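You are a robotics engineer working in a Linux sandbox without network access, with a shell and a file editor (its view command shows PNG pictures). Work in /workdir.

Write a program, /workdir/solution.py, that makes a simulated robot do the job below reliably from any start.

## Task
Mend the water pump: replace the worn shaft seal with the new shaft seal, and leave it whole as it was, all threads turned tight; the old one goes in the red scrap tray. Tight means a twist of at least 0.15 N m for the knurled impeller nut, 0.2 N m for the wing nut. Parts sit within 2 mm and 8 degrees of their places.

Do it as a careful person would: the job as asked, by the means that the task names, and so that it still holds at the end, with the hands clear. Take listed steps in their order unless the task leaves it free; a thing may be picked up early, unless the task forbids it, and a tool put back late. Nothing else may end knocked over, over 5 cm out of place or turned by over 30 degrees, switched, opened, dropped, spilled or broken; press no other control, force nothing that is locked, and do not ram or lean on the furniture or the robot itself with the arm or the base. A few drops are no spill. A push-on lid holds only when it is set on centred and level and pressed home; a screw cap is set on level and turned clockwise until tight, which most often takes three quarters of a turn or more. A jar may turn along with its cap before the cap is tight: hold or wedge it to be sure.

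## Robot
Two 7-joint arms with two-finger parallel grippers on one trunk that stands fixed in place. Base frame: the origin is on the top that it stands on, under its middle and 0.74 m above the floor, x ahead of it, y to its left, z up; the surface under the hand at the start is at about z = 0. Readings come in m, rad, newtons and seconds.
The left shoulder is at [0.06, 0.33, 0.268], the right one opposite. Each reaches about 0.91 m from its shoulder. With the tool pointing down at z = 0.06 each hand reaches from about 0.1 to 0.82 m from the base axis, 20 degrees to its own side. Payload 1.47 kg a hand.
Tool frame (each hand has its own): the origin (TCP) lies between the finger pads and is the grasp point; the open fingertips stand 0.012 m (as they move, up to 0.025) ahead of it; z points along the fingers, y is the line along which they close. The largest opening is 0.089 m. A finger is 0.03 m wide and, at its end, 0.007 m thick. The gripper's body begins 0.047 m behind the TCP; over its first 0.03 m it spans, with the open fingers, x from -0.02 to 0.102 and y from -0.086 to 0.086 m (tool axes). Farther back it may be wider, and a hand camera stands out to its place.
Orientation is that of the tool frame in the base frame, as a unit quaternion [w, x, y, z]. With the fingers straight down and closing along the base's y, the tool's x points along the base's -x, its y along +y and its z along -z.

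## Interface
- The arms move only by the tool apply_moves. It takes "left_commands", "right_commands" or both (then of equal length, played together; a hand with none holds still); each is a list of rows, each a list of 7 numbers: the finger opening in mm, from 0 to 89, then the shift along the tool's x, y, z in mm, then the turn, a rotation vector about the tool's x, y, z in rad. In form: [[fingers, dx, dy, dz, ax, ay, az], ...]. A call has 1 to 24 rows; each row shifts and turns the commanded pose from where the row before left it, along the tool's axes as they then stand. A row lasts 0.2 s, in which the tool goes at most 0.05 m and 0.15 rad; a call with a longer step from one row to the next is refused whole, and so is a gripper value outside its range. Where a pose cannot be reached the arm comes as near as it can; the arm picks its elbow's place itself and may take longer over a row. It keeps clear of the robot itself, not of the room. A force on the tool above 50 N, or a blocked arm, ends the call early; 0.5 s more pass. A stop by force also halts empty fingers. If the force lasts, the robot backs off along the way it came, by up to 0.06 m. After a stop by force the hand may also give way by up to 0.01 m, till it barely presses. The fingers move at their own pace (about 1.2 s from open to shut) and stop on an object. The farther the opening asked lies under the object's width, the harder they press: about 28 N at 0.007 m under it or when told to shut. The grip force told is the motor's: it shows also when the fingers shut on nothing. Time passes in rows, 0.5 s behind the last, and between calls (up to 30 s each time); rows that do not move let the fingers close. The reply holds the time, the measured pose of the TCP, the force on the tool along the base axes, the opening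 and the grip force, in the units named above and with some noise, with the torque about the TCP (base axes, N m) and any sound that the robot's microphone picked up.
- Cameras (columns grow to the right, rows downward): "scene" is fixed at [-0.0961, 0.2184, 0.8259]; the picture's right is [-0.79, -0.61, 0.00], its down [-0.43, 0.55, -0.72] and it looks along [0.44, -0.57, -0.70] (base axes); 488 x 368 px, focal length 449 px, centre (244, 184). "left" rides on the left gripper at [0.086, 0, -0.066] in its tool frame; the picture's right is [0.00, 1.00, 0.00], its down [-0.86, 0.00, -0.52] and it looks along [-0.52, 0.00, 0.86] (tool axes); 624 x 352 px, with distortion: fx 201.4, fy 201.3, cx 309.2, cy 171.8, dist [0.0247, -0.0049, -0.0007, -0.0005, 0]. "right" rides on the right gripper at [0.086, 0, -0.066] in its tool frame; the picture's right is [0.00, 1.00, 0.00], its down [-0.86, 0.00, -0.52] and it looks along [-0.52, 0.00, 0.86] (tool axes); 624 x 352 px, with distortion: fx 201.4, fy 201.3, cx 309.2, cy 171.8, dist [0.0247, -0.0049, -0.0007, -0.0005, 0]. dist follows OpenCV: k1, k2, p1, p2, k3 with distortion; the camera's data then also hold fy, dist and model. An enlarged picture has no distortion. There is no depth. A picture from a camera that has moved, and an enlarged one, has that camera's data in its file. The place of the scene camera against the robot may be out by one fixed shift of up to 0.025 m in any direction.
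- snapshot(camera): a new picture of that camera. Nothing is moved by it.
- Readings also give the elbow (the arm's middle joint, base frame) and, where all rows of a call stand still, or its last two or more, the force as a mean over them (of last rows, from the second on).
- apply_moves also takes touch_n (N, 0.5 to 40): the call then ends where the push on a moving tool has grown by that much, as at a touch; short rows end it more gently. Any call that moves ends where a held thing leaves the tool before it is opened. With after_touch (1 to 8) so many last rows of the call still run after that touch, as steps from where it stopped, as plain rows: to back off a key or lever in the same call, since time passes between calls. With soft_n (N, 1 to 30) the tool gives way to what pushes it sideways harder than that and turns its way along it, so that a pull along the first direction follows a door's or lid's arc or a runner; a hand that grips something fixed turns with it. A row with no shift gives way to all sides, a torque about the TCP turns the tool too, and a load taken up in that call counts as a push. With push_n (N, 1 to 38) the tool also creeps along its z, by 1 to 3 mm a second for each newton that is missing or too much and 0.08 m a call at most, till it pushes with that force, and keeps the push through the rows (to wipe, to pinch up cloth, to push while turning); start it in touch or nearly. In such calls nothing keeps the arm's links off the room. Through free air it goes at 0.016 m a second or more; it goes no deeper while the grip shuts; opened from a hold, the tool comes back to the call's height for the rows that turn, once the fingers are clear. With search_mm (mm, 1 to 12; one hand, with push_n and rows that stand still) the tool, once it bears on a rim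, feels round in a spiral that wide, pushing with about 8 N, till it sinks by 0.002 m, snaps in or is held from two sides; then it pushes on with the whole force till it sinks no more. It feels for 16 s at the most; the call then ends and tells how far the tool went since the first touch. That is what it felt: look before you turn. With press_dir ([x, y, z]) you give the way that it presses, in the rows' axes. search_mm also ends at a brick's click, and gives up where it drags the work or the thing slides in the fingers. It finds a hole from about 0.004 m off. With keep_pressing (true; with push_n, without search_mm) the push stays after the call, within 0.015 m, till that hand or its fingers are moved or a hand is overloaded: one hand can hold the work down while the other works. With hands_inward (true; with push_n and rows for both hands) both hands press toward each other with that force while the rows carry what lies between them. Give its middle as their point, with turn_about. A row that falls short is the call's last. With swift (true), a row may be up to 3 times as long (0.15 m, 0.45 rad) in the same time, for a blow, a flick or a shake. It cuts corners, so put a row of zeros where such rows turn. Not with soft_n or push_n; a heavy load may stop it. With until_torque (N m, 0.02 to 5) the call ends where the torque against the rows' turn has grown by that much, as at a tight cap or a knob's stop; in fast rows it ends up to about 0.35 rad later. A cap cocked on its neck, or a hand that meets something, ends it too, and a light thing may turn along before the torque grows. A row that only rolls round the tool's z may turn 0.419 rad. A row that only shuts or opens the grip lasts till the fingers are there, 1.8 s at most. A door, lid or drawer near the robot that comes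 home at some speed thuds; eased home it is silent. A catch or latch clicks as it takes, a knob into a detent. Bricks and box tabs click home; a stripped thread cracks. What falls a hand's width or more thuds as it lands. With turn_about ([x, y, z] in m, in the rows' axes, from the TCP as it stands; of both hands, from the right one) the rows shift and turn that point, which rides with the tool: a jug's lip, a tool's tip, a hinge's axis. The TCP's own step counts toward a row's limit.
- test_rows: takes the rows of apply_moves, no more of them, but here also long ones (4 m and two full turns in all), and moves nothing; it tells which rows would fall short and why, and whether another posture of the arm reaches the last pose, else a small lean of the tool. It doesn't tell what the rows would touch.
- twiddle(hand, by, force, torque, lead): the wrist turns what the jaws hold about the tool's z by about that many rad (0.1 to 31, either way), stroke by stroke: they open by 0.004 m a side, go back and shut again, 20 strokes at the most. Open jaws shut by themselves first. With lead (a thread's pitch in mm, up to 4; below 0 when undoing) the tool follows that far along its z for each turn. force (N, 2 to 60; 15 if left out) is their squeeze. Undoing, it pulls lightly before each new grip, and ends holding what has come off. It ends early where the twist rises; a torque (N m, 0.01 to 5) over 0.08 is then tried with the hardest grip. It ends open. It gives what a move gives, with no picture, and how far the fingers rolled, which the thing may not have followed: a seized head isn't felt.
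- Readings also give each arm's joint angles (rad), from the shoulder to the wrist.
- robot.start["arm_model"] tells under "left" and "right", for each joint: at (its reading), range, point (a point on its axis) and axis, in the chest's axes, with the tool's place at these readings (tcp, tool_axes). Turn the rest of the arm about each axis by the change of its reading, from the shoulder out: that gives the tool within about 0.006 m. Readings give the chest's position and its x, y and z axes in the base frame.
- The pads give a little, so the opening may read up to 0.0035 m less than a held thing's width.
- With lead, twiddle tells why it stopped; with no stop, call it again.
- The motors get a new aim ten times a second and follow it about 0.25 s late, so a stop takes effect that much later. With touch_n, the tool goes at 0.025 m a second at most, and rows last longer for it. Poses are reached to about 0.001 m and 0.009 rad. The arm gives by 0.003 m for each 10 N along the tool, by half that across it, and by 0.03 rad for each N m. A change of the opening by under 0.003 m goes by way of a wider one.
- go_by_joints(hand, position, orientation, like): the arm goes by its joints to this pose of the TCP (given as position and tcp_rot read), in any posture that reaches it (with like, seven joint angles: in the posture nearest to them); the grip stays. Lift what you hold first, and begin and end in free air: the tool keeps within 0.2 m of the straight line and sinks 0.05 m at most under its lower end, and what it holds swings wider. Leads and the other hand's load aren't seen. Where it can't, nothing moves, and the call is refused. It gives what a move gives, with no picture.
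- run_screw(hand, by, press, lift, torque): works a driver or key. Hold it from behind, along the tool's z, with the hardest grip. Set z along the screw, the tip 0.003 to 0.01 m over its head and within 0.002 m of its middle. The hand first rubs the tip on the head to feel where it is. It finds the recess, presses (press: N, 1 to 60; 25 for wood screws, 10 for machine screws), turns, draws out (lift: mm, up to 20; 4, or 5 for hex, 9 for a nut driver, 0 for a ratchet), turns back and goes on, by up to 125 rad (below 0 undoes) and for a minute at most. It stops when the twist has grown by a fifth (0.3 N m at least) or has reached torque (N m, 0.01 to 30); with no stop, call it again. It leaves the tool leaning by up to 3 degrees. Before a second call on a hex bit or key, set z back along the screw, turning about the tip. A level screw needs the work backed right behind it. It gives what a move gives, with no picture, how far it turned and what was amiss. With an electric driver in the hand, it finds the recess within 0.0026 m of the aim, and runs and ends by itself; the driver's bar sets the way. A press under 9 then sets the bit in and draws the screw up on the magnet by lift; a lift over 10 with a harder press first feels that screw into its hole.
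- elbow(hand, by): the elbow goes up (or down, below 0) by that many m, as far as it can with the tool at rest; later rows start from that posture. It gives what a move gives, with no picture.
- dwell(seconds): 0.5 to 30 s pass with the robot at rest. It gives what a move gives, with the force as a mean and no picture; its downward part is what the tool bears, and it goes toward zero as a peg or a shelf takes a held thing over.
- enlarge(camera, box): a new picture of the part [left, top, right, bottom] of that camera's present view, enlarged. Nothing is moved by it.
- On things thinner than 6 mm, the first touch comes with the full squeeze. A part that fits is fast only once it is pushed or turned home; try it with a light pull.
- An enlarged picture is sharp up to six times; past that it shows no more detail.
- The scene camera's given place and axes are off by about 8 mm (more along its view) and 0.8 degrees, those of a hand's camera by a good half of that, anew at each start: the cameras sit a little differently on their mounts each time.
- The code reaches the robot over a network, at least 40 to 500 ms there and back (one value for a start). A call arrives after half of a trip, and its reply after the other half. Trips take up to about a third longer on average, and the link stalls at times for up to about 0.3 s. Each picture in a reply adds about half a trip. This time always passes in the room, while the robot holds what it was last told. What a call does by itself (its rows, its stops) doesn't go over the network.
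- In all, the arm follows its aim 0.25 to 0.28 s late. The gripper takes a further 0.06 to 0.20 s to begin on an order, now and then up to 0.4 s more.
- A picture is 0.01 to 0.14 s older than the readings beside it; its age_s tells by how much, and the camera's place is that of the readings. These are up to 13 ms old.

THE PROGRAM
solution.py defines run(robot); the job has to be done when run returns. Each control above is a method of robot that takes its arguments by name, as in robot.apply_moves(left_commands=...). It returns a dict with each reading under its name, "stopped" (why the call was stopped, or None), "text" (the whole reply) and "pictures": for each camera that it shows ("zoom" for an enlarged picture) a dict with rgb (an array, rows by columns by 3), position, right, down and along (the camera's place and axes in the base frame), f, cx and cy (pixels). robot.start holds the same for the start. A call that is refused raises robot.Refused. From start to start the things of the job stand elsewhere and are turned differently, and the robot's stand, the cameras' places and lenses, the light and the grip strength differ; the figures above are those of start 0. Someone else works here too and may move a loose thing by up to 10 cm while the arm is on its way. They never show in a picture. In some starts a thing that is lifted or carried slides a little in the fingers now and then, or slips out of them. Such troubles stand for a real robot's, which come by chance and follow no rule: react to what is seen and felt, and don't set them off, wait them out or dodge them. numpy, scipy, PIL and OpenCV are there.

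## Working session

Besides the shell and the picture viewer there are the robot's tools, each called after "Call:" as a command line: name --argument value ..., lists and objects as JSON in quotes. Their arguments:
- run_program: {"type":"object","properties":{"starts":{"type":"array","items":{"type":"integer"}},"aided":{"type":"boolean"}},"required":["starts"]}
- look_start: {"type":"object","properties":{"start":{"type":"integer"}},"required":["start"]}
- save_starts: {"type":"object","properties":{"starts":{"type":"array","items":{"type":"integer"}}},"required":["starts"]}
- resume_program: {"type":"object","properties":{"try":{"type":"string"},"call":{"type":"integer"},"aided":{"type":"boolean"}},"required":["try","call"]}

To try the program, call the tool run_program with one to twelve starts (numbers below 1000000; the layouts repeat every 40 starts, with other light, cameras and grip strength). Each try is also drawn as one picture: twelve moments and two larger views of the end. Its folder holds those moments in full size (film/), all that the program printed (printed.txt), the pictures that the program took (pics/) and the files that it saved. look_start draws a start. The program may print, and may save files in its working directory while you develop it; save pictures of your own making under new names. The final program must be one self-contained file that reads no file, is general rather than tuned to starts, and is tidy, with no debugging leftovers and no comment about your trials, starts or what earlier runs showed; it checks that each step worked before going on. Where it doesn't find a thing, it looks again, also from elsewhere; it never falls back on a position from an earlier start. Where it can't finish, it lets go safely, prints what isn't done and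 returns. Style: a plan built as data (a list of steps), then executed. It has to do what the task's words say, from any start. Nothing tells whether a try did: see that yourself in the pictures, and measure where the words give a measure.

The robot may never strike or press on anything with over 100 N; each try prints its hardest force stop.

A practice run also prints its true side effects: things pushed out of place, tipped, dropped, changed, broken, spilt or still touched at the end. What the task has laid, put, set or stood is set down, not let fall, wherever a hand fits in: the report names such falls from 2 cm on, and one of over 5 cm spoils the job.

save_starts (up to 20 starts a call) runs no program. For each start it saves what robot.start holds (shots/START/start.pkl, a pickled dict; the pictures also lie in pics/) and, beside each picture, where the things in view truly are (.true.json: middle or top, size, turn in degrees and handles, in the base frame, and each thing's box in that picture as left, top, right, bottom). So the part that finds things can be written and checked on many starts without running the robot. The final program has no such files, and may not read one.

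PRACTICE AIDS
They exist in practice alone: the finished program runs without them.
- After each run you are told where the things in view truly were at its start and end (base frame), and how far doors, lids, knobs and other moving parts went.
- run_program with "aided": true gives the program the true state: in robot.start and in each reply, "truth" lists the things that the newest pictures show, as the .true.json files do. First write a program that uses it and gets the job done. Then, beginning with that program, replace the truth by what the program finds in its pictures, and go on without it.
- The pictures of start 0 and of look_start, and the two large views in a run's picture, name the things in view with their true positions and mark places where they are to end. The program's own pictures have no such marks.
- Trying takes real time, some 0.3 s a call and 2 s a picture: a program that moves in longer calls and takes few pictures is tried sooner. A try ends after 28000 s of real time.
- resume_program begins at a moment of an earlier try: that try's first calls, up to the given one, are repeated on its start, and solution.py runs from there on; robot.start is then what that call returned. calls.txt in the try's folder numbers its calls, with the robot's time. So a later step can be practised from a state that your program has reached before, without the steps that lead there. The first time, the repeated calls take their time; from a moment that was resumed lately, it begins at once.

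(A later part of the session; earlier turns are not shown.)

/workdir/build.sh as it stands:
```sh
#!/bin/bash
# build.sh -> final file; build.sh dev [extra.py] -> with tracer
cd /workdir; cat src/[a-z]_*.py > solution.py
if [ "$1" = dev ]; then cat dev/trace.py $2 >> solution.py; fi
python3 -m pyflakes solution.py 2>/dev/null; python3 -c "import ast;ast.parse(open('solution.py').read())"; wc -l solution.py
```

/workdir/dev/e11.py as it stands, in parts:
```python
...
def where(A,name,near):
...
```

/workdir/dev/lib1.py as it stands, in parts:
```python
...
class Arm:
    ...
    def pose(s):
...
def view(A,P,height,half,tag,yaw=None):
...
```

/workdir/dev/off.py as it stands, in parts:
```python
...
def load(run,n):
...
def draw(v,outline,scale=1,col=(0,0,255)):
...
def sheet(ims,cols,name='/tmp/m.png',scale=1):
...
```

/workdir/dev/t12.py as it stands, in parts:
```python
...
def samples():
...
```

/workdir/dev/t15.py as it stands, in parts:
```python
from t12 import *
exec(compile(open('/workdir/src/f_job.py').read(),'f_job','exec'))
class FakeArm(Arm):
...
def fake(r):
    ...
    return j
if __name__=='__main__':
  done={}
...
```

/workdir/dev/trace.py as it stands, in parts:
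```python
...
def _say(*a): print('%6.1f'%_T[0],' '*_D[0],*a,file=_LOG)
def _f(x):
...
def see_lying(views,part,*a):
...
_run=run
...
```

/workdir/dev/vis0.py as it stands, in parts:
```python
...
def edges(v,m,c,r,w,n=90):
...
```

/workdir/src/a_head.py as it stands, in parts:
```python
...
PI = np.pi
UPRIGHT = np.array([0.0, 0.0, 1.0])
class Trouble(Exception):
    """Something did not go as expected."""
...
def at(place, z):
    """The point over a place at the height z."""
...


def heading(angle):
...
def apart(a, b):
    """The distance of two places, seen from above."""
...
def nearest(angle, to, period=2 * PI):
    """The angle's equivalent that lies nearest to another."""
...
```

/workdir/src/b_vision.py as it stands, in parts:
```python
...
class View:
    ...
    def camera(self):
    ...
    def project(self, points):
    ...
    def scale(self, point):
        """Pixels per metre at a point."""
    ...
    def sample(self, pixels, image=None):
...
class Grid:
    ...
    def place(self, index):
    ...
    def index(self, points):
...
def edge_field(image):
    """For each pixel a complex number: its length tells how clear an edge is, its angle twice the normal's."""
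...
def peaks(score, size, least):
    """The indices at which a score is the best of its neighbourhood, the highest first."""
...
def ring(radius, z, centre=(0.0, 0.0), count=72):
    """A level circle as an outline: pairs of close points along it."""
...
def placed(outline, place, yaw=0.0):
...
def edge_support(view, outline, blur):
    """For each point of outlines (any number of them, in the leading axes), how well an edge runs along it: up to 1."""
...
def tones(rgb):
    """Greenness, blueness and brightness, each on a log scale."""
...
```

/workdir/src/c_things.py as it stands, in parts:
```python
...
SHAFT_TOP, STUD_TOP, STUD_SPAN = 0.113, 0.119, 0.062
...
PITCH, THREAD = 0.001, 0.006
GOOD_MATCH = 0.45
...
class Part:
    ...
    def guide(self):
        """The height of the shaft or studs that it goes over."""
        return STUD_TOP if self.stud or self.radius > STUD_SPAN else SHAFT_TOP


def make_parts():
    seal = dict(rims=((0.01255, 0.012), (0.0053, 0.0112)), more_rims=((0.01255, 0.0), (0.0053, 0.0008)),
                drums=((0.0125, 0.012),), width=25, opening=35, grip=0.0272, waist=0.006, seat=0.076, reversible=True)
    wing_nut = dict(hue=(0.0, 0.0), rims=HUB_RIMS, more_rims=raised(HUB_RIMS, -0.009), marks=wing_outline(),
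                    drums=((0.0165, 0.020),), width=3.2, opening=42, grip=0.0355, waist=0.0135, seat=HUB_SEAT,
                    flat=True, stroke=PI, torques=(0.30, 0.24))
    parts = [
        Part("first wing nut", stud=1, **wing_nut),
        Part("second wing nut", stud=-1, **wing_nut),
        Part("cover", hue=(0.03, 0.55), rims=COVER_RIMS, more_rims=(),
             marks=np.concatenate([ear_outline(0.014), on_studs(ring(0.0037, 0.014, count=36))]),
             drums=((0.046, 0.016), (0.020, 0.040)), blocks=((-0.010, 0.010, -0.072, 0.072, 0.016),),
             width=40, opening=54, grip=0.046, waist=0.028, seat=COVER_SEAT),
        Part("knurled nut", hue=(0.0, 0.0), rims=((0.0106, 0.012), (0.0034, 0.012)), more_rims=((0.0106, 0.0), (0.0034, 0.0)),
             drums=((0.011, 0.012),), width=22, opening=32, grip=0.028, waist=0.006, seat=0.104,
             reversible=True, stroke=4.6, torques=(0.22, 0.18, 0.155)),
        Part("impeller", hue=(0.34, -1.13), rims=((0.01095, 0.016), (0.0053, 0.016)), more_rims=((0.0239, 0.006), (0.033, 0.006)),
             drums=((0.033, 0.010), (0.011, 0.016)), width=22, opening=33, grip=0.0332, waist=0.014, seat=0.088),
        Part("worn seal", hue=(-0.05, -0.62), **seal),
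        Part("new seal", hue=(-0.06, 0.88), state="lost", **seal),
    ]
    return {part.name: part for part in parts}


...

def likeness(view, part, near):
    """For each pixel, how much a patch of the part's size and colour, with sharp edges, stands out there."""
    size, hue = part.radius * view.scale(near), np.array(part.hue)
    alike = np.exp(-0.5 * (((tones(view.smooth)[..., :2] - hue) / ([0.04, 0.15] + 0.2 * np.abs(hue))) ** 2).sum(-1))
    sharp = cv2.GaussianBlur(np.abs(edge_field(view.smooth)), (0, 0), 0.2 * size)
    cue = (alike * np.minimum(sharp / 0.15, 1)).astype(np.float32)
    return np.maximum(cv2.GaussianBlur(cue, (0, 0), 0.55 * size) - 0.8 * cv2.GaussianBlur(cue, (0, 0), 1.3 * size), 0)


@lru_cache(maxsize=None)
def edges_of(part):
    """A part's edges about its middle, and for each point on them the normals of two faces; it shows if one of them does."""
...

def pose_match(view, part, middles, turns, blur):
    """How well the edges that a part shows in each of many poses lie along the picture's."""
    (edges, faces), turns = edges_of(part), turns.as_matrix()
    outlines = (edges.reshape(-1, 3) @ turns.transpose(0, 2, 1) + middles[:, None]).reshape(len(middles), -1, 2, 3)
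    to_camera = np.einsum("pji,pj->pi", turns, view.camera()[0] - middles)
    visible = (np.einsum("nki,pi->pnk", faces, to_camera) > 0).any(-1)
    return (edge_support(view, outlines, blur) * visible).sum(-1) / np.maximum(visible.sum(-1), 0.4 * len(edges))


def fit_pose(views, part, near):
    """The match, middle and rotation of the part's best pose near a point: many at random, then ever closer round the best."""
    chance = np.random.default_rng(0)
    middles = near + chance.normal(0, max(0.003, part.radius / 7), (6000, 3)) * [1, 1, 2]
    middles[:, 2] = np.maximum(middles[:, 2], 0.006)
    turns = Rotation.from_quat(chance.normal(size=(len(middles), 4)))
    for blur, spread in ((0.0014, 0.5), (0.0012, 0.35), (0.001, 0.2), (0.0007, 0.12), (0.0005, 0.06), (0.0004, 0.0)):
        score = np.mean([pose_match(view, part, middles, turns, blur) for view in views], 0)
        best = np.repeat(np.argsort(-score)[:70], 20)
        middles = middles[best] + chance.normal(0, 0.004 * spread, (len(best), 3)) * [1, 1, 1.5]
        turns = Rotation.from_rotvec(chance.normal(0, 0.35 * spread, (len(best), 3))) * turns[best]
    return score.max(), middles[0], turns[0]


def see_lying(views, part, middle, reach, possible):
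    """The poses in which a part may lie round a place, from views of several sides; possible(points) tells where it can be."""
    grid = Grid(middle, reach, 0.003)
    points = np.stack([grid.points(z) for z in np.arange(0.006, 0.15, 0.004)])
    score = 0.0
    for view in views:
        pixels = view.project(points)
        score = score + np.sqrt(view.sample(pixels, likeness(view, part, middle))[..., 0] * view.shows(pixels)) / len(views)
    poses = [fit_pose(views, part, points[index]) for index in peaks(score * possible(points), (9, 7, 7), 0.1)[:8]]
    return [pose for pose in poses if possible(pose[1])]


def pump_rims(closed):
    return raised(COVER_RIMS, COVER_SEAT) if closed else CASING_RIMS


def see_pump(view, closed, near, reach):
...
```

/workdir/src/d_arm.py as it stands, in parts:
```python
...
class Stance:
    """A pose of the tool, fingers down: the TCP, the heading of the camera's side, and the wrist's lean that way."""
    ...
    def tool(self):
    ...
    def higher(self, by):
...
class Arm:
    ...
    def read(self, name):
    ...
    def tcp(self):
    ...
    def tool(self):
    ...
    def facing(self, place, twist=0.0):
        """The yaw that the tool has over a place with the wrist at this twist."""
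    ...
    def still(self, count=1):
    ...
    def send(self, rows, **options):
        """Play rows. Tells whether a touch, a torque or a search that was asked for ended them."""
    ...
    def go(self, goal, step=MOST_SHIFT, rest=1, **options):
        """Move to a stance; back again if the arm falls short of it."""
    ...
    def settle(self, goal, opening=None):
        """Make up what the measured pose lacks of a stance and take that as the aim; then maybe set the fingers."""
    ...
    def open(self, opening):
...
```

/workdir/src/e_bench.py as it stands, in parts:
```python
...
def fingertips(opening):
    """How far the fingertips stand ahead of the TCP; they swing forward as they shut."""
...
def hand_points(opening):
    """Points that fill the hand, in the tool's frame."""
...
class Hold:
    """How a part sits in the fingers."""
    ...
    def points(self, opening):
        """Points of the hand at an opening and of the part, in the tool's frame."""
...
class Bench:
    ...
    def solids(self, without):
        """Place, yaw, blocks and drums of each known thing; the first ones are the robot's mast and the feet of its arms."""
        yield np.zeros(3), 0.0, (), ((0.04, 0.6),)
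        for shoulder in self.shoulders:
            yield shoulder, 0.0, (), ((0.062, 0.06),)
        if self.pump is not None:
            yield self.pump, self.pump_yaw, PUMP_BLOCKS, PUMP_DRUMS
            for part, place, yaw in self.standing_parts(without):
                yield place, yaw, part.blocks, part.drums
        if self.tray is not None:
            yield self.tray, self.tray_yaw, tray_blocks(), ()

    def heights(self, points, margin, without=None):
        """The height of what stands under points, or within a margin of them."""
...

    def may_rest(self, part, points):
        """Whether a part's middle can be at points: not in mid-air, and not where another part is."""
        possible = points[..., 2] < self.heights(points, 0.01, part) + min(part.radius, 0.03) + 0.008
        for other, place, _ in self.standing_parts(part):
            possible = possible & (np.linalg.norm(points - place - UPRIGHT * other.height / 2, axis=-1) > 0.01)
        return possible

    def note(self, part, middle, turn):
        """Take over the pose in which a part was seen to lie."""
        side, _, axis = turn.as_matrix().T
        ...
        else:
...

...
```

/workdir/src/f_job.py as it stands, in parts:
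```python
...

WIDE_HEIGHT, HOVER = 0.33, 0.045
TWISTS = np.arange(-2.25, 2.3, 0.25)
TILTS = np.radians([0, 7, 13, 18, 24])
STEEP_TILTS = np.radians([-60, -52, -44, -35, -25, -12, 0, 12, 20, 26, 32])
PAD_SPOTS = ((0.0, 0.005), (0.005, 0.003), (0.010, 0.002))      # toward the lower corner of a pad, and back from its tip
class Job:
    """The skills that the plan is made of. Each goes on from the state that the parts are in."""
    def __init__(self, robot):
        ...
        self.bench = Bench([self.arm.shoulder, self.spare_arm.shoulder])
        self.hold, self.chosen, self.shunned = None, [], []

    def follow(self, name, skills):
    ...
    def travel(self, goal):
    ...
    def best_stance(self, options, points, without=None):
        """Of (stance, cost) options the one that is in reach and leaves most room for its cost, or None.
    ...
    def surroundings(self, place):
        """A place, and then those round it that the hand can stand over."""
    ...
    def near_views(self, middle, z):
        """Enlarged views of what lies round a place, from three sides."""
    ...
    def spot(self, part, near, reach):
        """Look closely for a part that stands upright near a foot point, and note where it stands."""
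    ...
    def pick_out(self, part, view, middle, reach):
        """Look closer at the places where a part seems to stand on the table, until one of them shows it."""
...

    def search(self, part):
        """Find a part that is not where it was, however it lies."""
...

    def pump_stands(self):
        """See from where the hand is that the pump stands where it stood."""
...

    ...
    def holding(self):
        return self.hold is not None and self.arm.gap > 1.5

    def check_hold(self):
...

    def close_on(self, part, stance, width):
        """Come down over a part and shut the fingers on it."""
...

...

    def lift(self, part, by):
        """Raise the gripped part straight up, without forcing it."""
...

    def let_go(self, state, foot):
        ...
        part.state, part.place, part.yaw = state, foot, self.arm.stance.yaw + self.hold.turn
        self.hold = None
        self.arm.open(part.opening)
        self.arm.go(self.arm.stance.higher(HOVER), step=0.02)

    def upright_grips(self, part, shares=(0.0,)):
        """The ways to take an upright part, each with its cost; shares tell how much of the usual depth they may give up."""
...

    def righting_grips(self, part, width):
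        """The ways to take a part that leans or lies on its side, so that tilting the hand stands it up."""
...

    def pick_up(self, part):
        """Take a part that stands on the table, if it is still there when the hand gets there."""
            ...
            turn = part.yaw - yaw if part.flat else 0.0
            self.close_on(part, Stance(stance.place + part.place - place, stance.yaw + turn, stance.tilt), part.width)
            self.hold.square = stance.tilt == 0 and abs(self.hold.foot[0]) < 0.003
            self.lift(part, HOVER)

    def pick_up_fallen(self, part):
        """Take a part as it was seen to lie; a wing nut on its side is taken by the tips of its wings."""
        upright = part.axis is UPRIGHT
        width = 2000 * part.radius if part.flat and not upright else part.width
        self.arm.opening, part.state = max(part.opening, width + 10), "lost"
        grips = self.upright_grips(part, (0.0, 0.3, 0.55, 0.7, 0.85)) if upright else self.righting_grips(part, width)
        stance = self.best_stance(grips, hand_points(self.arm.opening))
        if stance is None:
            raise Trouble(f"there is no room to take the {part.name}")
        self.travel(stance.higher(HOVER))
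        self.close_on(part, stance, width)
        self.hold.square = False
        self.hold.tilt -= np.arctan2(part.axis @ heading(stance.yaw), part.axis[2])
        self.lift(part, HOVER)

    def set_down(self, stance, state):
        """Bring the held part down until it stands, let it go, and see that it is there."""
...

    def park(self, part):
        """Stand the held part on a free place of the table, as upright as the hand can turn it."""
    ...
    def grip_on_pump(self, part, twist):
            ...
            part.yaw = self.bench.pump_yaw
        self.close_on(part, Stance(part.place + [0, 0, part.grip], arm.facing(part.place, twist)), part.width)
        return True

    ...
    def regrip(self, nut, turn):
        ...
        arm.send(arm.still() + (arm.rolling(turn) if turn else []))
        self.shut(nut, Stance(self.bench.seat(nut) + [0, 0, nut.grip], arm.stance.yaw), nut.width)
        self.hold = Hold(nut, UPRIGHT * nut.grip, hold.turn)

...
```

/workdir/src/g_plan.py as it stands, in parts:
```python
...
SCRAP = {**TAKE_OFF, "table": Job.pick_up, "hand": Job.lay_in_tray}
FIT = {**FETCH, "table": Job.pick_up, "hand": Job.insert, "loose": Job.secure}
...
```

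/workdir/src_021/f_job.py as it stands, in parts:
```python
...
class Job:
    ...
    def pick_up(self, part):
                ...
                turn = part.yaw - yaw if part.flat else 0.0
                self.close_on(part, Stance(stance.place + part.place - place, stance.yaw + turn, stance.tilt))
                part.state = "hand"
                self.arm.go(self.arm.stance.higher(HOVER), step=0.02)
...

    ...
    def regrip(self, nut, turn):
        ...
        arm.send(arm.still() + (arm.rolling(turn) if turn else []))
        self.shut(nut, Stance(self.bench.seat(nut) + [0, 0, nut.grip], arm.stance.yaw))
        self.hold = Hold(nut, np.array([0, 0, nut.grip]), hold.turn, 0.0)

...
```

```bash
cd /workdir/dev; cat > t16.py <<'E'
from t15 import *
# cache poses for all samples
import multiprocessing as mp
def prep(r,done):
    j=fake(r); b=j.bench; p=b.parts[r['name']]; c=np.array(r['true']['centre'])
    for n,(pl) in done.get(r['s'],{}).items(): b.parts[n].state='table'; b.parts[n].place=pl
    done.setdefault(r['s'],{})[r['name']]=c-[0,0,p.height/2] if apart(c,b.pump)>.07 else np.array([.3,.6,0])
    names=list(b.parts)
    for n in names[:names.index(p.name)]:
        if b.parts[n].state=='pump': b.parts[n].state='lost'
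    p.state='lost'
    return j,b,p,c
def allsamples():
    done={}
    for r in samples():
        j,b,p,c=prep(r,done)
        if r['true']['tilt']==0 and c[2]<.021 and not (p.flat and r['s']<12): continue
        yield r,j,b,p,c
def work(k):
    r,j,b,p,c=S[k]
    return sorted(see_lying(r['wide'],p,r['last'],.14,lambda q:b.may_rest(p,q)),key=lambda x:-x[0])
if __name__=='__main__':
    cv2.setNumThreads(1)
    S=list(allsamples())
    with mp.Pool(2) as pool: R=pool.map(work,range(len(S)),1)
    pickle.dump(R,open('/tmp/poses.pkl','wb'))
    ims=[]
    for (r,j,b,p,c),poses in zip(S,R):
        if np.linalg.norm(poses[0][1]-c)<.004: continue
        print(r['s'],p.name,[('%.2f'%m,int(np.linalg.norm(q-c)*1e3)) for m,q,t in poses])
        for q,t in ((poses[0][1],poses[0][2]),(c,None)):
            for v in r['wide']:
                im=draw(v,edges_of(p)[0]@t.as_matrix().T+q,2) if t is not None else draw(v,ring(.001,0)+q,2)
                u=((v.project(q)+.5)*2).astype(int); im=cv2.copyMakeBorder(im,200,200,200,200,0); u=np.clip(u,-100,np.array(im.shape[1::-1])-300)+200
                ims.append(im[u[1]-80:u[1]+80,u[0]-80:u[0]+80])
    sheet(ims,6)
E
OMP_NUM_THREADS=1 python3 t16.py
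```

```text
2 impeller [('0.43', 68), ('0.37', 92)]
5 second wing nut [('0.44', 4), ('0.42', 103), ('0.41', 163), ('0.40', 99), ('0.40', 166), ('0.38', 171)]
5 worn seal [('0.59', 150), ('0.56', 147), ('0.53', 120), ('0.53', 157), ('0.47', 8), ('0.46', 125), ('0.37', 134), ('0.35', 113)]
11 second wing nut [('0.48', 157), ('0.44', 153), ('0.41', 219), ('0.37', 69), ('0.36', 110), ('0.35', 177), ('0.32', 8), ('0.26', 125)]
14 worn seal [('0.70', 161), ('0.69', 167), ('0.56', 0), ('0.50', 35), ('0.49', 60), ('0.44', 65), ('0.35', 80)]
19 knurled nut [('0.65', 96), ('0.62', 36), ('0.60', 2), ('0.50', 65), ('0.46', 61), ('0.45', 61), ('0.40', 72)]
19 impeller [('0.56', 15), ('0.33', 276), ('0.21', 291)]
```

View /tmp/m.png

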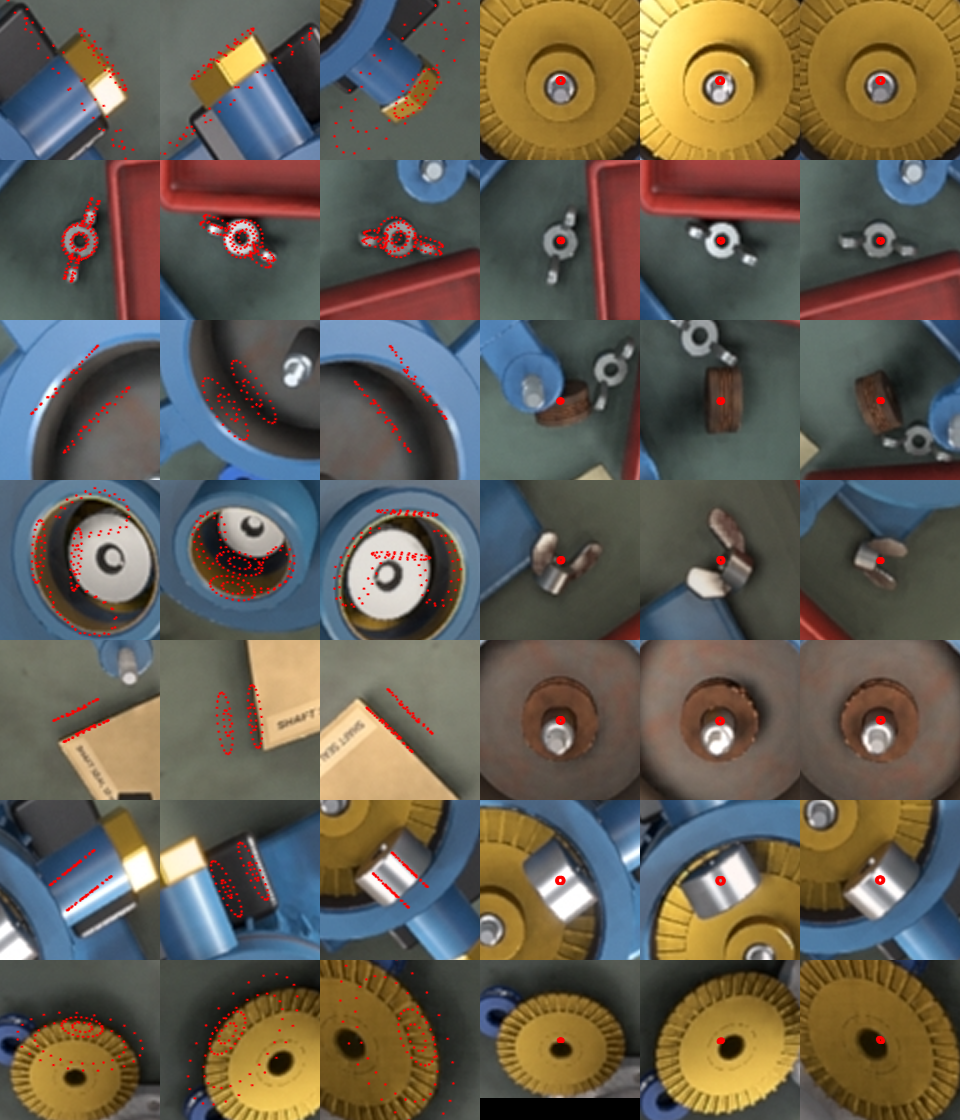

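```bash
cd /workdir; python3 - <<'E'
p='src/c_things.py'; s=open(p).read()
def between(a,b,new):
    global s
    i=s.index(a); j=s.index(b,i); s=s[:i]+new+s[j:]
between('def likeness','@lru_cache','''def likeness(rgb, part):
    """How much colours are like a part's: 0 to 1."""
    hue = np.array(part.hue)
    return np.exp(-0.5 * (((tones(rgb)[..., :2] - hue) / ([0.04, 0.15] + 0.2 * np.abs(hue))) ** 2).sum(-1))


def patches(view, part, near):
    """For each pixel, how much a patch of the part's size and colour, with sharp edges, stands out there."""
    size = min(part.radius, 0.045) * view.scale(near)
    sharp = cv2.GaussianBlur(np.abs(edge_field(view.smooth)), (0, 0), 0.2 * size)
    cue = (likeness(view.smooth, part) * np.minimum(sharp / 0.15, 1)).astype(np.float32)
    return np.maximum(cv2.GaussianBlur(cue, (0, 0), 0.55 * size) - 0.8 * cv2.GaussianBlur(cue, (0, 0), 1.3 * size), 0)


''')
between('def pose_match','def fit_pose','''def pose_match(view, part, middles, turns, blur):
    """For each of many poses, how well the part's visible edges, its two flanks and its colour fit the picture."""
    def posed(points):
        return points @ turns.transpose(0, 2, 1) + middles[:, None]

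    (edges, faces), (radius, top) = edges_of(part), part.rims[0]
    to_camera = np.einsum("pji,pj->pi", turns, view.camera()[0] - middles)
    across = np.cross(UPRIGHT, to_camera / np.linalg.norm(to_camera, axis=1, keepdims=True))[:, None]
    side_on = np.linalg.norm(across, axis=-1)
    steps = (np.linspace(0.15, 0.85, 7)[:, None] + [0.0, 0.01]).reshape(-1, 1) * UPRIGHT * top - UPRIGHT * part.height / 2
    flanks = [posed(steps + way * radius * across / side_on[..., None]) for way in (1, -1)]
    outlines = np.concatenate([posed(edges.reshape(-1, 3)), *flanks], 1).reshape(len(middles), -1, 2, 3)
    weights = np.c_[(np.einsum("nki,pi->pnk", faces, to_camera) > 0).any(-1), np.tile(side_on ** 2, len(steps))]
    shape = (edge_support(view, outlines, blur) * weights).sum(-1) / np.maximum(weights.sum(-1), 0.4 * len(edges))
    radius, top = max(part.rims + part.more_rims)
    inside = posed(ring(0.75 * radius, (top - part.height) / 2, count=10)[:, 0])
    return shape * np.minimum(0.4 + likeness(view.sample(view.project(inside)), part).mean(-1), 1.0)


''')
s=s.replace('pose_match(view, part, middles, turns, blur) for','pose_match(view, part, middles, turns.as_matrix(), blur) for')
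s=s.replace('view.sample(pixels, likeness(view, part, middle))','view.sample(pixels, patches(view, part, middle))')
open(p,'w').write(s)
E
cd dev; cat > t17.py <<'E'
from t16 import *
if __name__=='__main__':
    cv2.setNumThreads(1)
    import t16; t16.S=S=list(allsamples())
    with mp.Pool(2) as pool: R=pool.map(t16.work,range(len(S)),1)
    pickle.dump(R,open('/tmp/poses.pkl','wb'))
    for (r,j,b,p,c),poses in sorted(zip(S,R),key=lambda x:x[0][3].name[-6:]):
        T=[x for x in poses if np.linalg.norm(x[1]-c)<.01]; F=[x for x in poses if np.linalg.norm(x[1]-c)>=.01]
        print(r['s'],p.name[:11].ljust(11),np.round((c-b.pump)*1e3).astype(int),r['true']['tilt'],'true',('%.2f'%T[0][0],np.round((T[0][1]-c)*1e3).astype(int).tolist(),int(np.degrees(np.arccos(T[0][2].as_matrix()[2,2])))) if T else None,'false %.2f'%(F[0][0] if F else 0))
E
time OMP_NUM_THREADS=1 python3 t17.py
```

```text
2 knurled nut [  0   0 116] 0 true ('0.90', [0, 0, 0], 178) false 0.49
11 knurled nut [ 22  -2 100] 180 true ('0.94', [0, -1, -1], 1) false 0.51
12 knurled nut [  9  21 100] 180 true ('0.93', [-1, 0, 0], 7) false 0.47
14 knurled nut [ -6 -38 108] 0 true ('0.90', [0, 0, 0], 178) false 0.48
16 knurled nut [ 21  -5 100] 180 true ('0.92', [1, 0, 0], 179) false 0.53
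19 knurled nut [ 26   1 105] 90 true ('0.66', [2, 1, 1], 80) false 0.48
5 worn seal   [  -8 -101   12] 90 true ('0.49', [0, -1, 1], 88) false 0.18
14 worn seal   [ 0  0 82] 0 true ('0.49', [-1, 0, -8], 174) false 0.29
2 first wing  [ 89 150  10] 0 true ('0.47', [0, 0, -1], 3) false 0.35
2 second wing [  0 -91   6] 115 true ('0.52', [0, 0, 1], 110) false 0.46
5 first wing  [ 97 127  10] 0 true None false 0.47
5 second wing [  17 -102   10] 0 true ('0.45', [0, 0, 2], 15) false 0.38
11 first wing  [-62 140  10] 0 true ('0.52', [0, -1, -2], 0) false 0.27
11 second wing [ 64 -71   9] 73 true ('0.39', [-1, 0, -2], 79) false 0.38
12 first wing  [ 54 168   7] 90 true ('0.68', [1, -1, 1], 90) false 0.33
12 second wing [-10 -38 117] 90 true ('0.54', [0, 0, 1], 86) false 0.45
18 first wing  [87 67  6] 115 true ('0.57', [0, 0, 0], 111) false 0.35
20 second wing [  0 -62 126] 0 true ('0.60', [0, 0, 1], 1) false 0.44
2 impeller    [ 0  0 96] 0 true ('0.63', [0, 0, -3], 2) false 0.20
11 impeller    [  6  33 116] 26 true ('0.52', [1, 0, 0], 25) false 0.21
16 impeller    [ 0  0 96] 0 true ('0.60', [1, -1, -3], 0) false 0.19
18 impeller    [ 0  0 96] 0 true ('0.69', [0, 0, -1], 2) false 0.20
19 impeller    [-142 -173    9] 177 true None false 0.41
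5 new seal    [-25 122   6] 180 true ('0.94', [-1, -1, 2], 174) false 0.28
10 new seal    [ 45 126  13] 90 true ('0.40', [0, -4, 2], 83) false 0.29
11 new seal    [-24  -6  89] 90 true ('0.50', [-2, 0, 2], 79) false 0.25
12 new seal    [ 68 155   6] 180 true ('0.92', [1, -1, 1], 4) false 0.24
16 new seal    [ 68 107  13] 90 true ('0.56', [-1, 1, 2], 89) false 0.26
real	5m8.099s
user	8m33.280s
sys	0m25.365s
```

```bash
cd /workdir/dev; cat > t18.py <<'E'
from t16 import *
S=list(allsamples()); R=pickle.load(open('/tmp/poses.pkl','rb')); ims=[]
for (r,j,b,p,c),poses in zip(S,R):
    if p.hue!=(0,0): continue
    F=[x for x in poses if np.linalg.norm(x[1]-c)>=.01]
    print(r['s'],p.name,[('%.2f'%m,np.round(placed(q-b.pump,0,-b.pump_yaw)*1e3).astype(int).tolist()) for m,q,t in F[:3]])
    for m,q,t in F[:2]:
        if m<.42: continue
        v=r['wide'][0]; im=draw(v,edges_of(p)[0]@t.as_matrix().T+q,2)
        u=((v.project(q)+.5)*2).astype(int); im=cv2.copyMakeBorder(im,200,200,200,200,0); u=np.clip(u,-100,np.array(im.shape[1::-1])-300)+200
        ims.append(im[u[1]-60:u[1]+60,u[0]-60:u[0]+60])
sheet(ims,8)
E
python3 t18.py
```

```text
2 first wing nut [('0.35', [60, 13, 54]), ('0.31', [214, 178, 6]), ('0.29', [206, 161, 4])]
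2 second wing nut [('0.46', [-146, -173, 2]), ('0.36', [59, -18, 55]), ('0.32', [-59, -209, 8])]
2 knurled nut [('0.49', [57, 20, 54]), ('0.43', [39, 68, 15]), ('0.42', [56, -18, 82])]
5 first wing nut [('0.47', [96, 126, -1]), ('0.34', [215, 142, 15]), ('0.29', [61, 12, 53])]
5 second wing nut [('0.38', [-87, -233, 9]), ('0.38', [-125, -202, 6]), ('0.35', [59, -23, 63])]
11 first wing nut [('0.27', [-174, 100, 47]), ('0.24', [-186, 93, 68]), ('0.21', [-1, 0, 129])]
11 second wing nut [('0.38', [-105, -210, 10]), ('0.38', [4, 1, 130]), ('0.36', [59, -19, 58])]
11 knurled nut [('0.51', [57, 20, 53]), ('0.42', [59, -19, 78]), ('0.29', [42, -11, 8])]
12 first wing nut [('0.33', [62, 14, 59]), ('0.21', [21, 41, 70]), ('0.18', [32, 71, 23])]
12 second wing nut [('0.45', [-143, -170, 12]), ('0.36', [4, 1, 132]), ('0.34', [59, -20, 52])]
12 knurled nut [('0.47', [57, 18, 59]), ('0.41', [56, -18, 83]), ('0.27', [-2, 60, 104])]
14 knurled nut [('0.48', [57, -19, 58]), ('0.39', [56, 16, 81]), ('0.37', [1, 61, 97])]
16 knurled nut [('0.53', [57, 20, 55]), ('0.44', [57, -18, 80]), ('0.28', [11, -5, 42])]
18 first wing nut [('0.35', [3, 3, 131]), ('0.28', [59, 17, 53]), ('0.20', [27, 64, 12])]
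19 knurled nut [('0.48', [57, -19, 81]), ('0.48', [57, 19, 57]), ('0.42', [53, -21, 26])]
20 second wing nut [('0.44', [58, -17, 54]), ('0.42', [-8, 2, 123]), ('0.37', [-142, -8, 4])]
```

View /tmp/m.png

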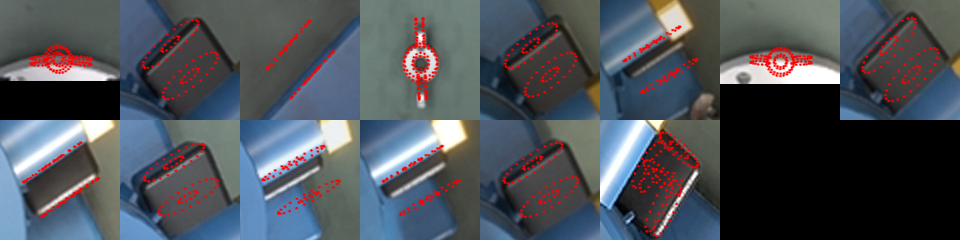

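```bash
cd /workdir; python3 - <<'E'
def rep(a,b):
    global s
    assert s.count(a)>=1,a
    s=s.replace(a,b)
def between(a,b,new):
    global s
    i=s.index(a); j=s.index(b,i); s=s[:i]+new+s[j:]
p='src/c_things.py'; s=open(p).read()
rep('def fit_pose(views, part, near):','def fit_pose(views, part, near, possible):')
rep('    middles[:, 2] = np.maximum(middles[:, 2], 0.006)\n','    middles[:, 2] = np.abs(middles[:, 2] - 0.005) + 0.005\n')
rep('turns.as_matrix(), blur) for view in views], 0)','turns.as_matrix(), blur) for view in views], 0) * possible(middles)')
between('    poses = [fit_pose(','\n\n\ndef pump_rims','''    return [fit_pose(views, part, points[index], possible) for index in peaks(score * possible(points), (9, 7, 7), 0.1)[:6]]''')
open(p,'w').write(s)
p='src/e_bench.py'; s=open(p).read()
rep("((0.062, 0.06),)","((0.062, 0.06), (0.092, 0.012))")
between('    def may_rest','    def note','''    def may_rest(self, part, points):
        """Whether a part's middle can be at points: not in mid-air, and not inside another thing but the open casing."""
        in_casing = (np.linalg.norm((points - self.pump)[..., :2], axis=-1) < 0.032) & (not self.closed)
        lowest = np.where(in_casing, 0.08, self.heights(points, 0.0, part) + 0.004)
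        highest = self.heights(points, 0.004, part) + min(part.radius, 0.03) + 0.008
        return (lowest < points[..., 2]) & (points[..., 2] < highest)

''')
open(p,'w').write(s)
p='src/f_job.py'; s=open(p).read()
between('    def search','    def pump_stands','''    def pick_out_on_pump(self, part):
        """See whether a part has dropped over its shaft or studs."""
        for part.rise in (THREAD, 0.0) if part.stroke else (0.0,):
            seat = self.bench.seat(part)
            if apart(self.arm.tcp, seat) < 0.13 and self.spot(part, seat, 0.004) and apart(part.place, seat) < 0.0012:
                part.state = "loose"
                return True
        return False

    def search(self, part):
        """Find a part that is not where it was, however it lies."""
        poses = []
        for middle in self.surroundings(part.place):
            views = []
            for view in self.near_views(middle, 0.05):
                views.append(view)
                if self.pick_out(part, view, middle, 0.13) or self.pick_out_on_pump(part):
                    return
            poses += see_lying(views, part, middle, 0.14, lambda points: self.bench.may_rest(part, points))
            if any(match > GOOD_MATCH for match, _, _ in poses):
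                break
        match, middle, turn = max(poses, key=lambda pose: pose[0], default=(0.0, None, None))
        if match < 0.75 * GOOD_MATCH:
            raise Trouble(f"the {part.name} is not to be seen")
        self.bench.note(part, middle, turn)

''')
open(p,'w').write(s)
E
cd dev; sed -i 's/print(r\[.s.\],p.name\[:11\].ljust(11),np.round((c-b.pump)\*1e3).astype(int),r\[.true.\]\[.tilt.\],.true./print(r["s"],p.name[:11].ljust(11),r["true"]["tilt"],"true"/' t17.py; time OMP_NUM_THREADS=1 python3 t17.py
```

```text
2 knurled nut 0 true ('0.90', [0, 0, 0], 178) false 0.46
11 knurled nut 180 true ('0.94', [0, -1, -1], 1) false 0.47
12 knurled nut 180 true ('0.93', [-1, 0, 0], 7) false 0.44
14 knurled nut 0 true ('0.90', [0, 0, 0], 177) false 0.46
16 knurled nut 180 true ('0.92', [1, 0, 0], 179) false 0.47
19 knurled nut 90 true ('0.66', [2, 1, 1], 80) false 0.45
5 worn seal   90 true ('0.48', [0, -1, 2], 89) false 0.19
14 worn seal   0 true ('0.66', [0, 0, 0], 2) false 0.29
2 first wing  0 true ('0.45', [0, 0, -1], 17) false 0.31
2 second wing 115 true ('0.52', [0, 0, 1], 108) false 0.42
5 first wing  0 true ('0.46', [-1, 0, 1], 9) false 0.36
5 second wing 0 true ('0.45', [0, 0, 4], 15) false 0.40
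11 first wing  0 true ('0.52', [0, 0, 0], 4) false 0.27
11 second wing 73 true ('0.33', [-3, 2, -2], 88) false 0.36
12 first wing  90 true ('0.68', [1, -1, 1], 91) false 0.33
12 second wing 90 true ('0.54', [0, -1, 0], 85) false 0.45
18 first wing  115 true ('0.58', [0, 1, 0], 110) false 0.32
20 second wing 0 true ('0.60', [0, 0, 0], 0) false 0.38
2 impeller    0 true ('0.69', [0, 0, 0], 175) false 0.28
11 impeller    26 true ('0.53', [1, 0, -1], 26) false 0.24
16 impeller    0 true ('0.71', [1, 0, -1], 1) false 0.27
18 impeller    0 true ('0.72', [0, 0, -1], 1) false 0.29
19 impeller    177 true None false 0.42
5 new seal    180 true ('0.94', [-1, -1, 3], 6) false 0.24
10 new seal    90 true ('0.40', [0, -4, 1], 84) false 0.23
11 new seal    90 true ('0.50', [-2, 0, 2], 78) false 0.23
12 new seal    180 true ('0.92', [1, -1, 1], 177) false 0.20
16 new seal    90 true ('0.56', [0, 1, 2], 88) false 0.25
real	4m9.803s
user	6m31.107s
sys	0m48.404s
```

```bash
cd /workdir/dev; cat > t18.py <<'E'
from t16 import *
S=list(allsamples()); R=pickle.load(open('/tmp/poses.pkl','rb')); ims=[]
for (r,j,b,p,c),poses in zip(S,R):
    if (r['s'],p.name) not in ((10,'new seal'),(16,'new seal'),(11,'second wing nut'),(2,'second wing nut')): continue
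    m,q,t=[x for x in poses if np.linalg.norm(x[1]-c)<.01][0]
    for v in r['wide']+r['close']:
        k=2 if v in r['wide'] else .8
        im=draw(v,edges_of(p)[0]@t.as_matrix().T+q,k)
        u=((v.project(q)+.5)*k).astype(int); im=cv2.copyMakeBorder(im,200,200,200,200,0); u=np.clip(u,-100,np.array(im.shape[1::-1])-300)+200
        ims.append(im[u[1]-80:u[1]+80,u[0]-80:u[0]+80])
        radius,top=max(p.rims+p.more_rims); ins=t.apply(ring(.75*radius,(top-p.height)/2,count=10)[:,0])+q
        print(r['s'],'%.2f %.2f'%(pose_match(v,p,q[None],t.as_matrix()[None],.0004)[0],likeness(v.sample(v.project(ins)),p).mean()),np.median(tones(v.sample(v.project(ins))),0),end=' | ')
    print()
sheet(ims,6)
E
python3 t18.py
```

```text
2 0.63 0.97 [-0.   -0.03  4.72] | 2 0.63 0.91 [-0.01 -0.05  4.82] | 2 0.29 0.57 [0.01 0.   4.3 ] | 2 0.66 0.89 [-0.01 -0.03  4.69] | 2 0.64 0.86 [-0.01 -0.04  4.78] | 2 0.27 0.46 [ 0.02 -0.01  4.29] | 
10 0.36 0.33 [-0.03  0.14  4.83] | 10 0.36 0.45 [-0.05  0.43  4.67] | 10 0.50 0.57 [-0.04  0.76  4.7 ] | 10 0.27 0.18 [-0.01  0.09  4.58] | 10 0.23 0.17 [-0.01  0.6   4.48] | 10 0.41 0.51 [-0.03  0.96  4.4 ] | 
11 0.29 0.67 [-0.   -0.12  4.46] | 11 0.34 0.63 [-0.01 -0.13  4.52] | 11 0.35 0.75 [ 0.01 -0.05  4.41] | 11 0.28 0.57 [-0.   -0.16  4.62] | 11 0.25 0.51 [-0.02 -0.15  4.54] | 11 0.33 0.59 [ 0.01 -0.06  4.6 ] | 
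16 0.63 0.50 [-0.03  0.74  4.58] | 16 0.37 0.17 [-0.01  0.25  4.89] | 16 0.68 0.48 [-0.04  0.83  4.51] | 16 0.44 0.17 [0.01 1.07 4.62] | 16 0.41 0.22 [0.   0.15 4.38] | 16 0.44 0.19 [0.   1.12 4.51] | 
```

View /tmp/m.png

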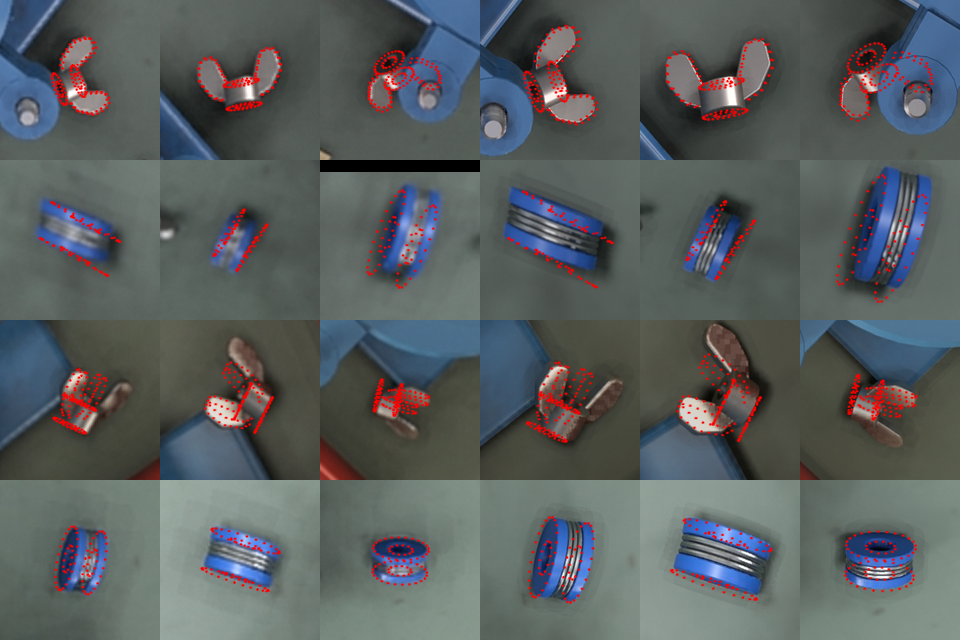

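```bash
cd /workdir; python3 - <<'E'
def rep(a,b):
    global s
    assert s.count(a)>=1,a
    s=s.replace(a,b)
def between(a,b,new):
    global s
    i=s.index(a); j=s.index(b,i); s=s[:i]+new+s[j:]
p='src/c_things.py'; s=open(p).read()
rep('''    inside = posed(ring(0.75 * radius, (top - part.height) / 2, count=10)[:, 0])
''','''    inside = posed(np.concatenate([ring(0.75 * radius, share * top - part.height / 2, count=6)[:, 0] for share in (0.1, 0.9)]))
''')
open(p,'w').write(s)
p='src/f_job.py'; s=open(p).read()
between('    def righting_grips','    def pick_up(','''    def righting_grips(self, part):
        """The ways to take a part that leans or lies on its side; they cost less the better tilting the hand stands it up."""
        waist, small = part.place + part.axis * part.waist, part.radius < 0.02
        ahead, way = self.arm.facing(waist), np.arctan2(part.axis[1], part.axis[0])
        for turn in np.arange(-12, 13, 1 if small else 6) * PI / 6:
            yaw = nearest(way, ahead, PI) + turn
            lean, sideways = part.lean(yaw), np.arcsin(abs(part.axis @ heading(yaw + PI / 2)))
            for tilt, (along, deep) in product(STEEP_TILTS, PAD_SPOTS) if small else [(lean, PAD_SPOTS[0])]:
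                stance = Stance(waist, yaw, tilt)
                stance.place = waist - stance.tool.apply([np.sign(tilt) * along, 0, fingertips(part.width) - deep])
                left = abs(tilt - lean - np.clip(tilt - lean, STEEP_TILTS[0], STEEP_TILTS[-1]))
                yield stance, 6 * min(left + 2 * sideways, 1.6) + abs(tilt) + 150 * along + 2 * abs(np.sin(2 * turn))

''')
between('    def pick_up_fallen','    def set_down','''    def pick_up_fallen(self, part):
        """Take a part as it was seen to lie."""
        part.state, self.arm.opening = "lost", part.opening
        self.tried.append(part.place + part.axis * part.height / 2)
        grips = self.upright_grips(part, (0.0, 0.3, 0.55, 0.7, 0.85)) if part.axis is UPRIGHT else self.righting_grips(part)
        stance = self.best_stance(grips, hand_points(part.opening))
        if stance is None:
            raise Trouble(f"there is no room to take the {part.name}")
        self.travel(stance.higher(HOVER))
        self.close_on(part, stance, square=False)
        self.hold.tilt -= part.lean(stance.yaw)
        self.lift(part, HOVER)
        self.tried.clear()

''')
between('    def close_on','    def lift(','''    def close_on(self, part, stance, square=True):
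        """Come down over a part and shut the fingers on it."""
        arm = self.arm
        arm.go(stance.higher(0.02), step=0.03)
        arm.settle(stance.higher(0.02))
        if arm.go(stance, step=0.005, rest=0, touch_n=6) and arm.tcp[2] > stance.place[2] + 0.002:
            raise Trouble(f"the fingers met something over the {part.name}")
        self.shut(part, stance, square)
        foot = arm.tool.inv().apply(part.place - arm.tcp) * [1, 0, 1]
        self.hold = Hold(part, foot, part.yaw - stance.yaw, stance.tilt, square and stance.tilt == 0 and abs(foot[0]) < 0.003)

    def shut(self, part, stance, square=True):
        """Shut the fingers and check that they have the part: by its width, if it stands square."""
        self.arm.settle(stance, opening=0)
        if self.arm.gap < LEAST_GAP or (square and abs(self.arm.gap - part.width) > 0.1 * part.width + 1.5):
            raise Trouble(f"the fingers did not get the {part.name}")

''')
rep('self.arm.gap > 1.5','self.arm.gap > LEAST_GAP')
rep('WIDE_HEIGHT, HOVER = 0.33, 0.045\n','WIDE_HEIGHT, HOVER = 0.33, 0.045\nLEAST_GAP = 1.5                 # of fingers that hold something\n')
rep('''stance.yaw + turn, stance.tilt), part.width)
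            self.hold.square = stance.tilt == 0 and abs(self.hold.foot[0]) < 0.003
''','''stance.yaw + turn, stance.tilt))
''')
rep("arm.facing(part.place, twist)), part.width)","arm.facing(part.place, twist)))")
rep("arm.stance.yaw), nut.width)","arm.stance.yaw))")
rep('''        self.hold, self.chosen, self.shunned = None, [], []
''','''        self.hold = None
        self.chosen, self.shunned = [], []      # the last stance that was picked, and those that have led to trouble
        self.tried = []                         # where a fallen part was sought in vain
''')
between('            poses += see_lying','    def pump_stands','''            for match, place, turn in see_lying(views, part, middle, 0.14, lambda points: self.bench.may_rest(part, points)):
                if match > 0.75 * GOOD_MATCH:
                    poses.append((match * 0.8 ** sum(apart(place, tried) < 0.01 for tried in self.tried), place, turn))
            if any(trust > GOOD_MATCH for trust, _, _ in poses):
                break
        if not poses:
            raise Trouble(f"the {part.name} is not to be seen")
        self.bench.note(part, *max(poses, key=lambda pose: pose[0])[1:])

''')
open(p,'w').write(s)
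p='src/c_things.py'; s=open(p).read()
rep('''        return STUD_TOP if self.stud or self.radius > STUD_SPAN else SHAFT_TOP
''','''        return STUD_TOP if self.stud or self.radius > STUD_SPAN else SHAFT_TOP

    def lean(self, toward):
        """How far it leans toward a heading, when it has fallen."""
        return np.arctan2(self.axis @ heading(toward), self.axis[2])
''')
rep('width=3.2, opening=42','width=3.2, opening=43')
open(p,'w').write(s)
E
cd dev; cat > t19.py <<'E'
from t16 import *
S=list(allsamples()); R=pickle.load(open('/tmp/poses.pkl','rb'))
for (r,j,b,p,c),poses in zip(S,R):
    T=[x for x in poses if np.linalg.norm(x[1]-c)<.01]
    if not T: continue
    b.note(p,*T[0][1:]); t=time.time()
    if p.state!='fallen' or (p.axis is UPRIGHT and c[2]<.02): continue
    p.state='lost'; up=p.axis is UPRIGHT
    s=j.best_stance(j.upright_grips(p,(0,.3,.55,.7,.85)) if up else j.righting_grips(p),hand_points(p.opening))
    out='NO ROOM' if s is None else 'tilt %.0f twist %.0f upright at %.0f sideways %.0f tips z %.0f'%(np.degrees(s.tilt),np.degrees(j.arm.facing(s.place)-s.yaw),np.degrees(s.tilt-p.lean(s.yaw)),np.degrees(np.arcsin(p.axis@heading(s.yaw+PI/2))),1e3*(s.place+s.tool.apply(hand_points(p.opening)))[:,2].min())
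    print(r['s'],p.name[:11].ljust(11),np.round((c-b.pump)*1e3).astype(int),r['true']['tilt'],out,'%.0fs'%(time.time()-t),flush=True)
E
python3 t19.py
```

```text
2 second wing [  0 -91   6] 115 tilt 20 twist 124 upright at -104 sideways 55 tips z -0 0s
2 impeller    [ 0  0 96] 0 NO ROOM 0s
5 worn seal   [  -8 -101   12] 90 NO ROOM 0s
10 new seal    [ 45 126  13] 90 tilt 0 twist 39 upright at 84 sideways -0 tips z 9 0s
11 second wing [ 64 -71   9] 73 tilt 12 twist 103 upright at 12 sideways 89 tips z 13 0s
11 knurled nut [ 22  -2 100] 180 tilt 0 twist 57 upright at 0 sideways 0 tips z 103 1s
11 impeller    [  6  33 116] 26 tilt -26 twist -19 upright at 0 sideways -0 tips z 110 0s
11 new seal    [-24  -6  89] 90 NO ROOM 0s
12 first wing  [ 54 168   7] 90 tilt 32 twist -104 upright at -60 sideways -0 tips z -0 0s
12 second wing [-10 -38 117] 90 tilt 26 twist -32 upright at -59 sideways 30 tips z 114 0s
12 knurled nut [  9  21 100] 180 tilt 0 twist -14 upright at 0 sideways 0 tips z 104 1s
14 knurled nut [ -6 -38 108] 0 tilt 0 twist -29 upright at 0 sideways 0 tips z 106 1s
16 knurled nut [ 21  -5 100] 180 tilt 0 twist 72 upright at 0 sideways 0 tips z 104 1s
16 new seal    [ 68 107  13] 90 tilt 0 twist -91 upright at -89 sideways 0 tips z 8 1s
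18 first wing  [87 67  6] 115 tilt 32 twist 10 upright at -78 sideways 0 tips z 1 1s
19 knurled nut [ 26   1 105] 90 tilt 20 twist 51 upright at -61 sideways 0 tips z 103 0s
```

```bash
cd /workdir
cat > dev/drops2.py <<'E'

def dev_run(robot):
    rng=np.random.default_rng(int(abs(robot.start['right_position'][0]*1e4+robot.start['right_position'][2]*1e6)))
    done=set(); sd=Job.set_down
    def set_down(self,stance,state):
        p=self.hold.part; arm=self.arm
        if p.name not in done and p.radius<.02 and state=='table' and self.hold.square:
            done.add(p.name)
            for tilt in ((-1.0,-.9,.55) if p.flat else (-1.1,)):
                opts=[(Stance(at(stance.place,.035+rng.uniform(0,.01)),arm.facing(stance.place,t),tilt),rng.random()*3) for t in TWISTS]
                s=self.best_stance(opts,self.hold.points(p.opening))
                if s: break
            if s:
                self.travel(s); _say('INJECT',p.name,_f(s)); self.chosen=[]
                arm.send([[p.width+12,0,0,0,0,0,0]]*2); arm.opening=p.width+12
                arm.go(arm.stance.higher(.05)); arm.opening=0; arm.send(arm.still()); self.check_hold()
        return sd(self,stance,state)
    Job.set_down=set_down
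    ins=Job.insert
    def insert(self,p):
        if p.name=='new seal' and p.name not in done and self.hold.square: return self.park(p)
        return ins(self,p)
    FIT['hand']=insert
    lay=Job.lay_in_tray
    SCRAP['hand']=lambda self,p: self.park(p) if p.name not in done else lay(self,p)
    _run(robot)
E
./build.sh dev dev/drops2.py
```

```text
1687 solution.py
```

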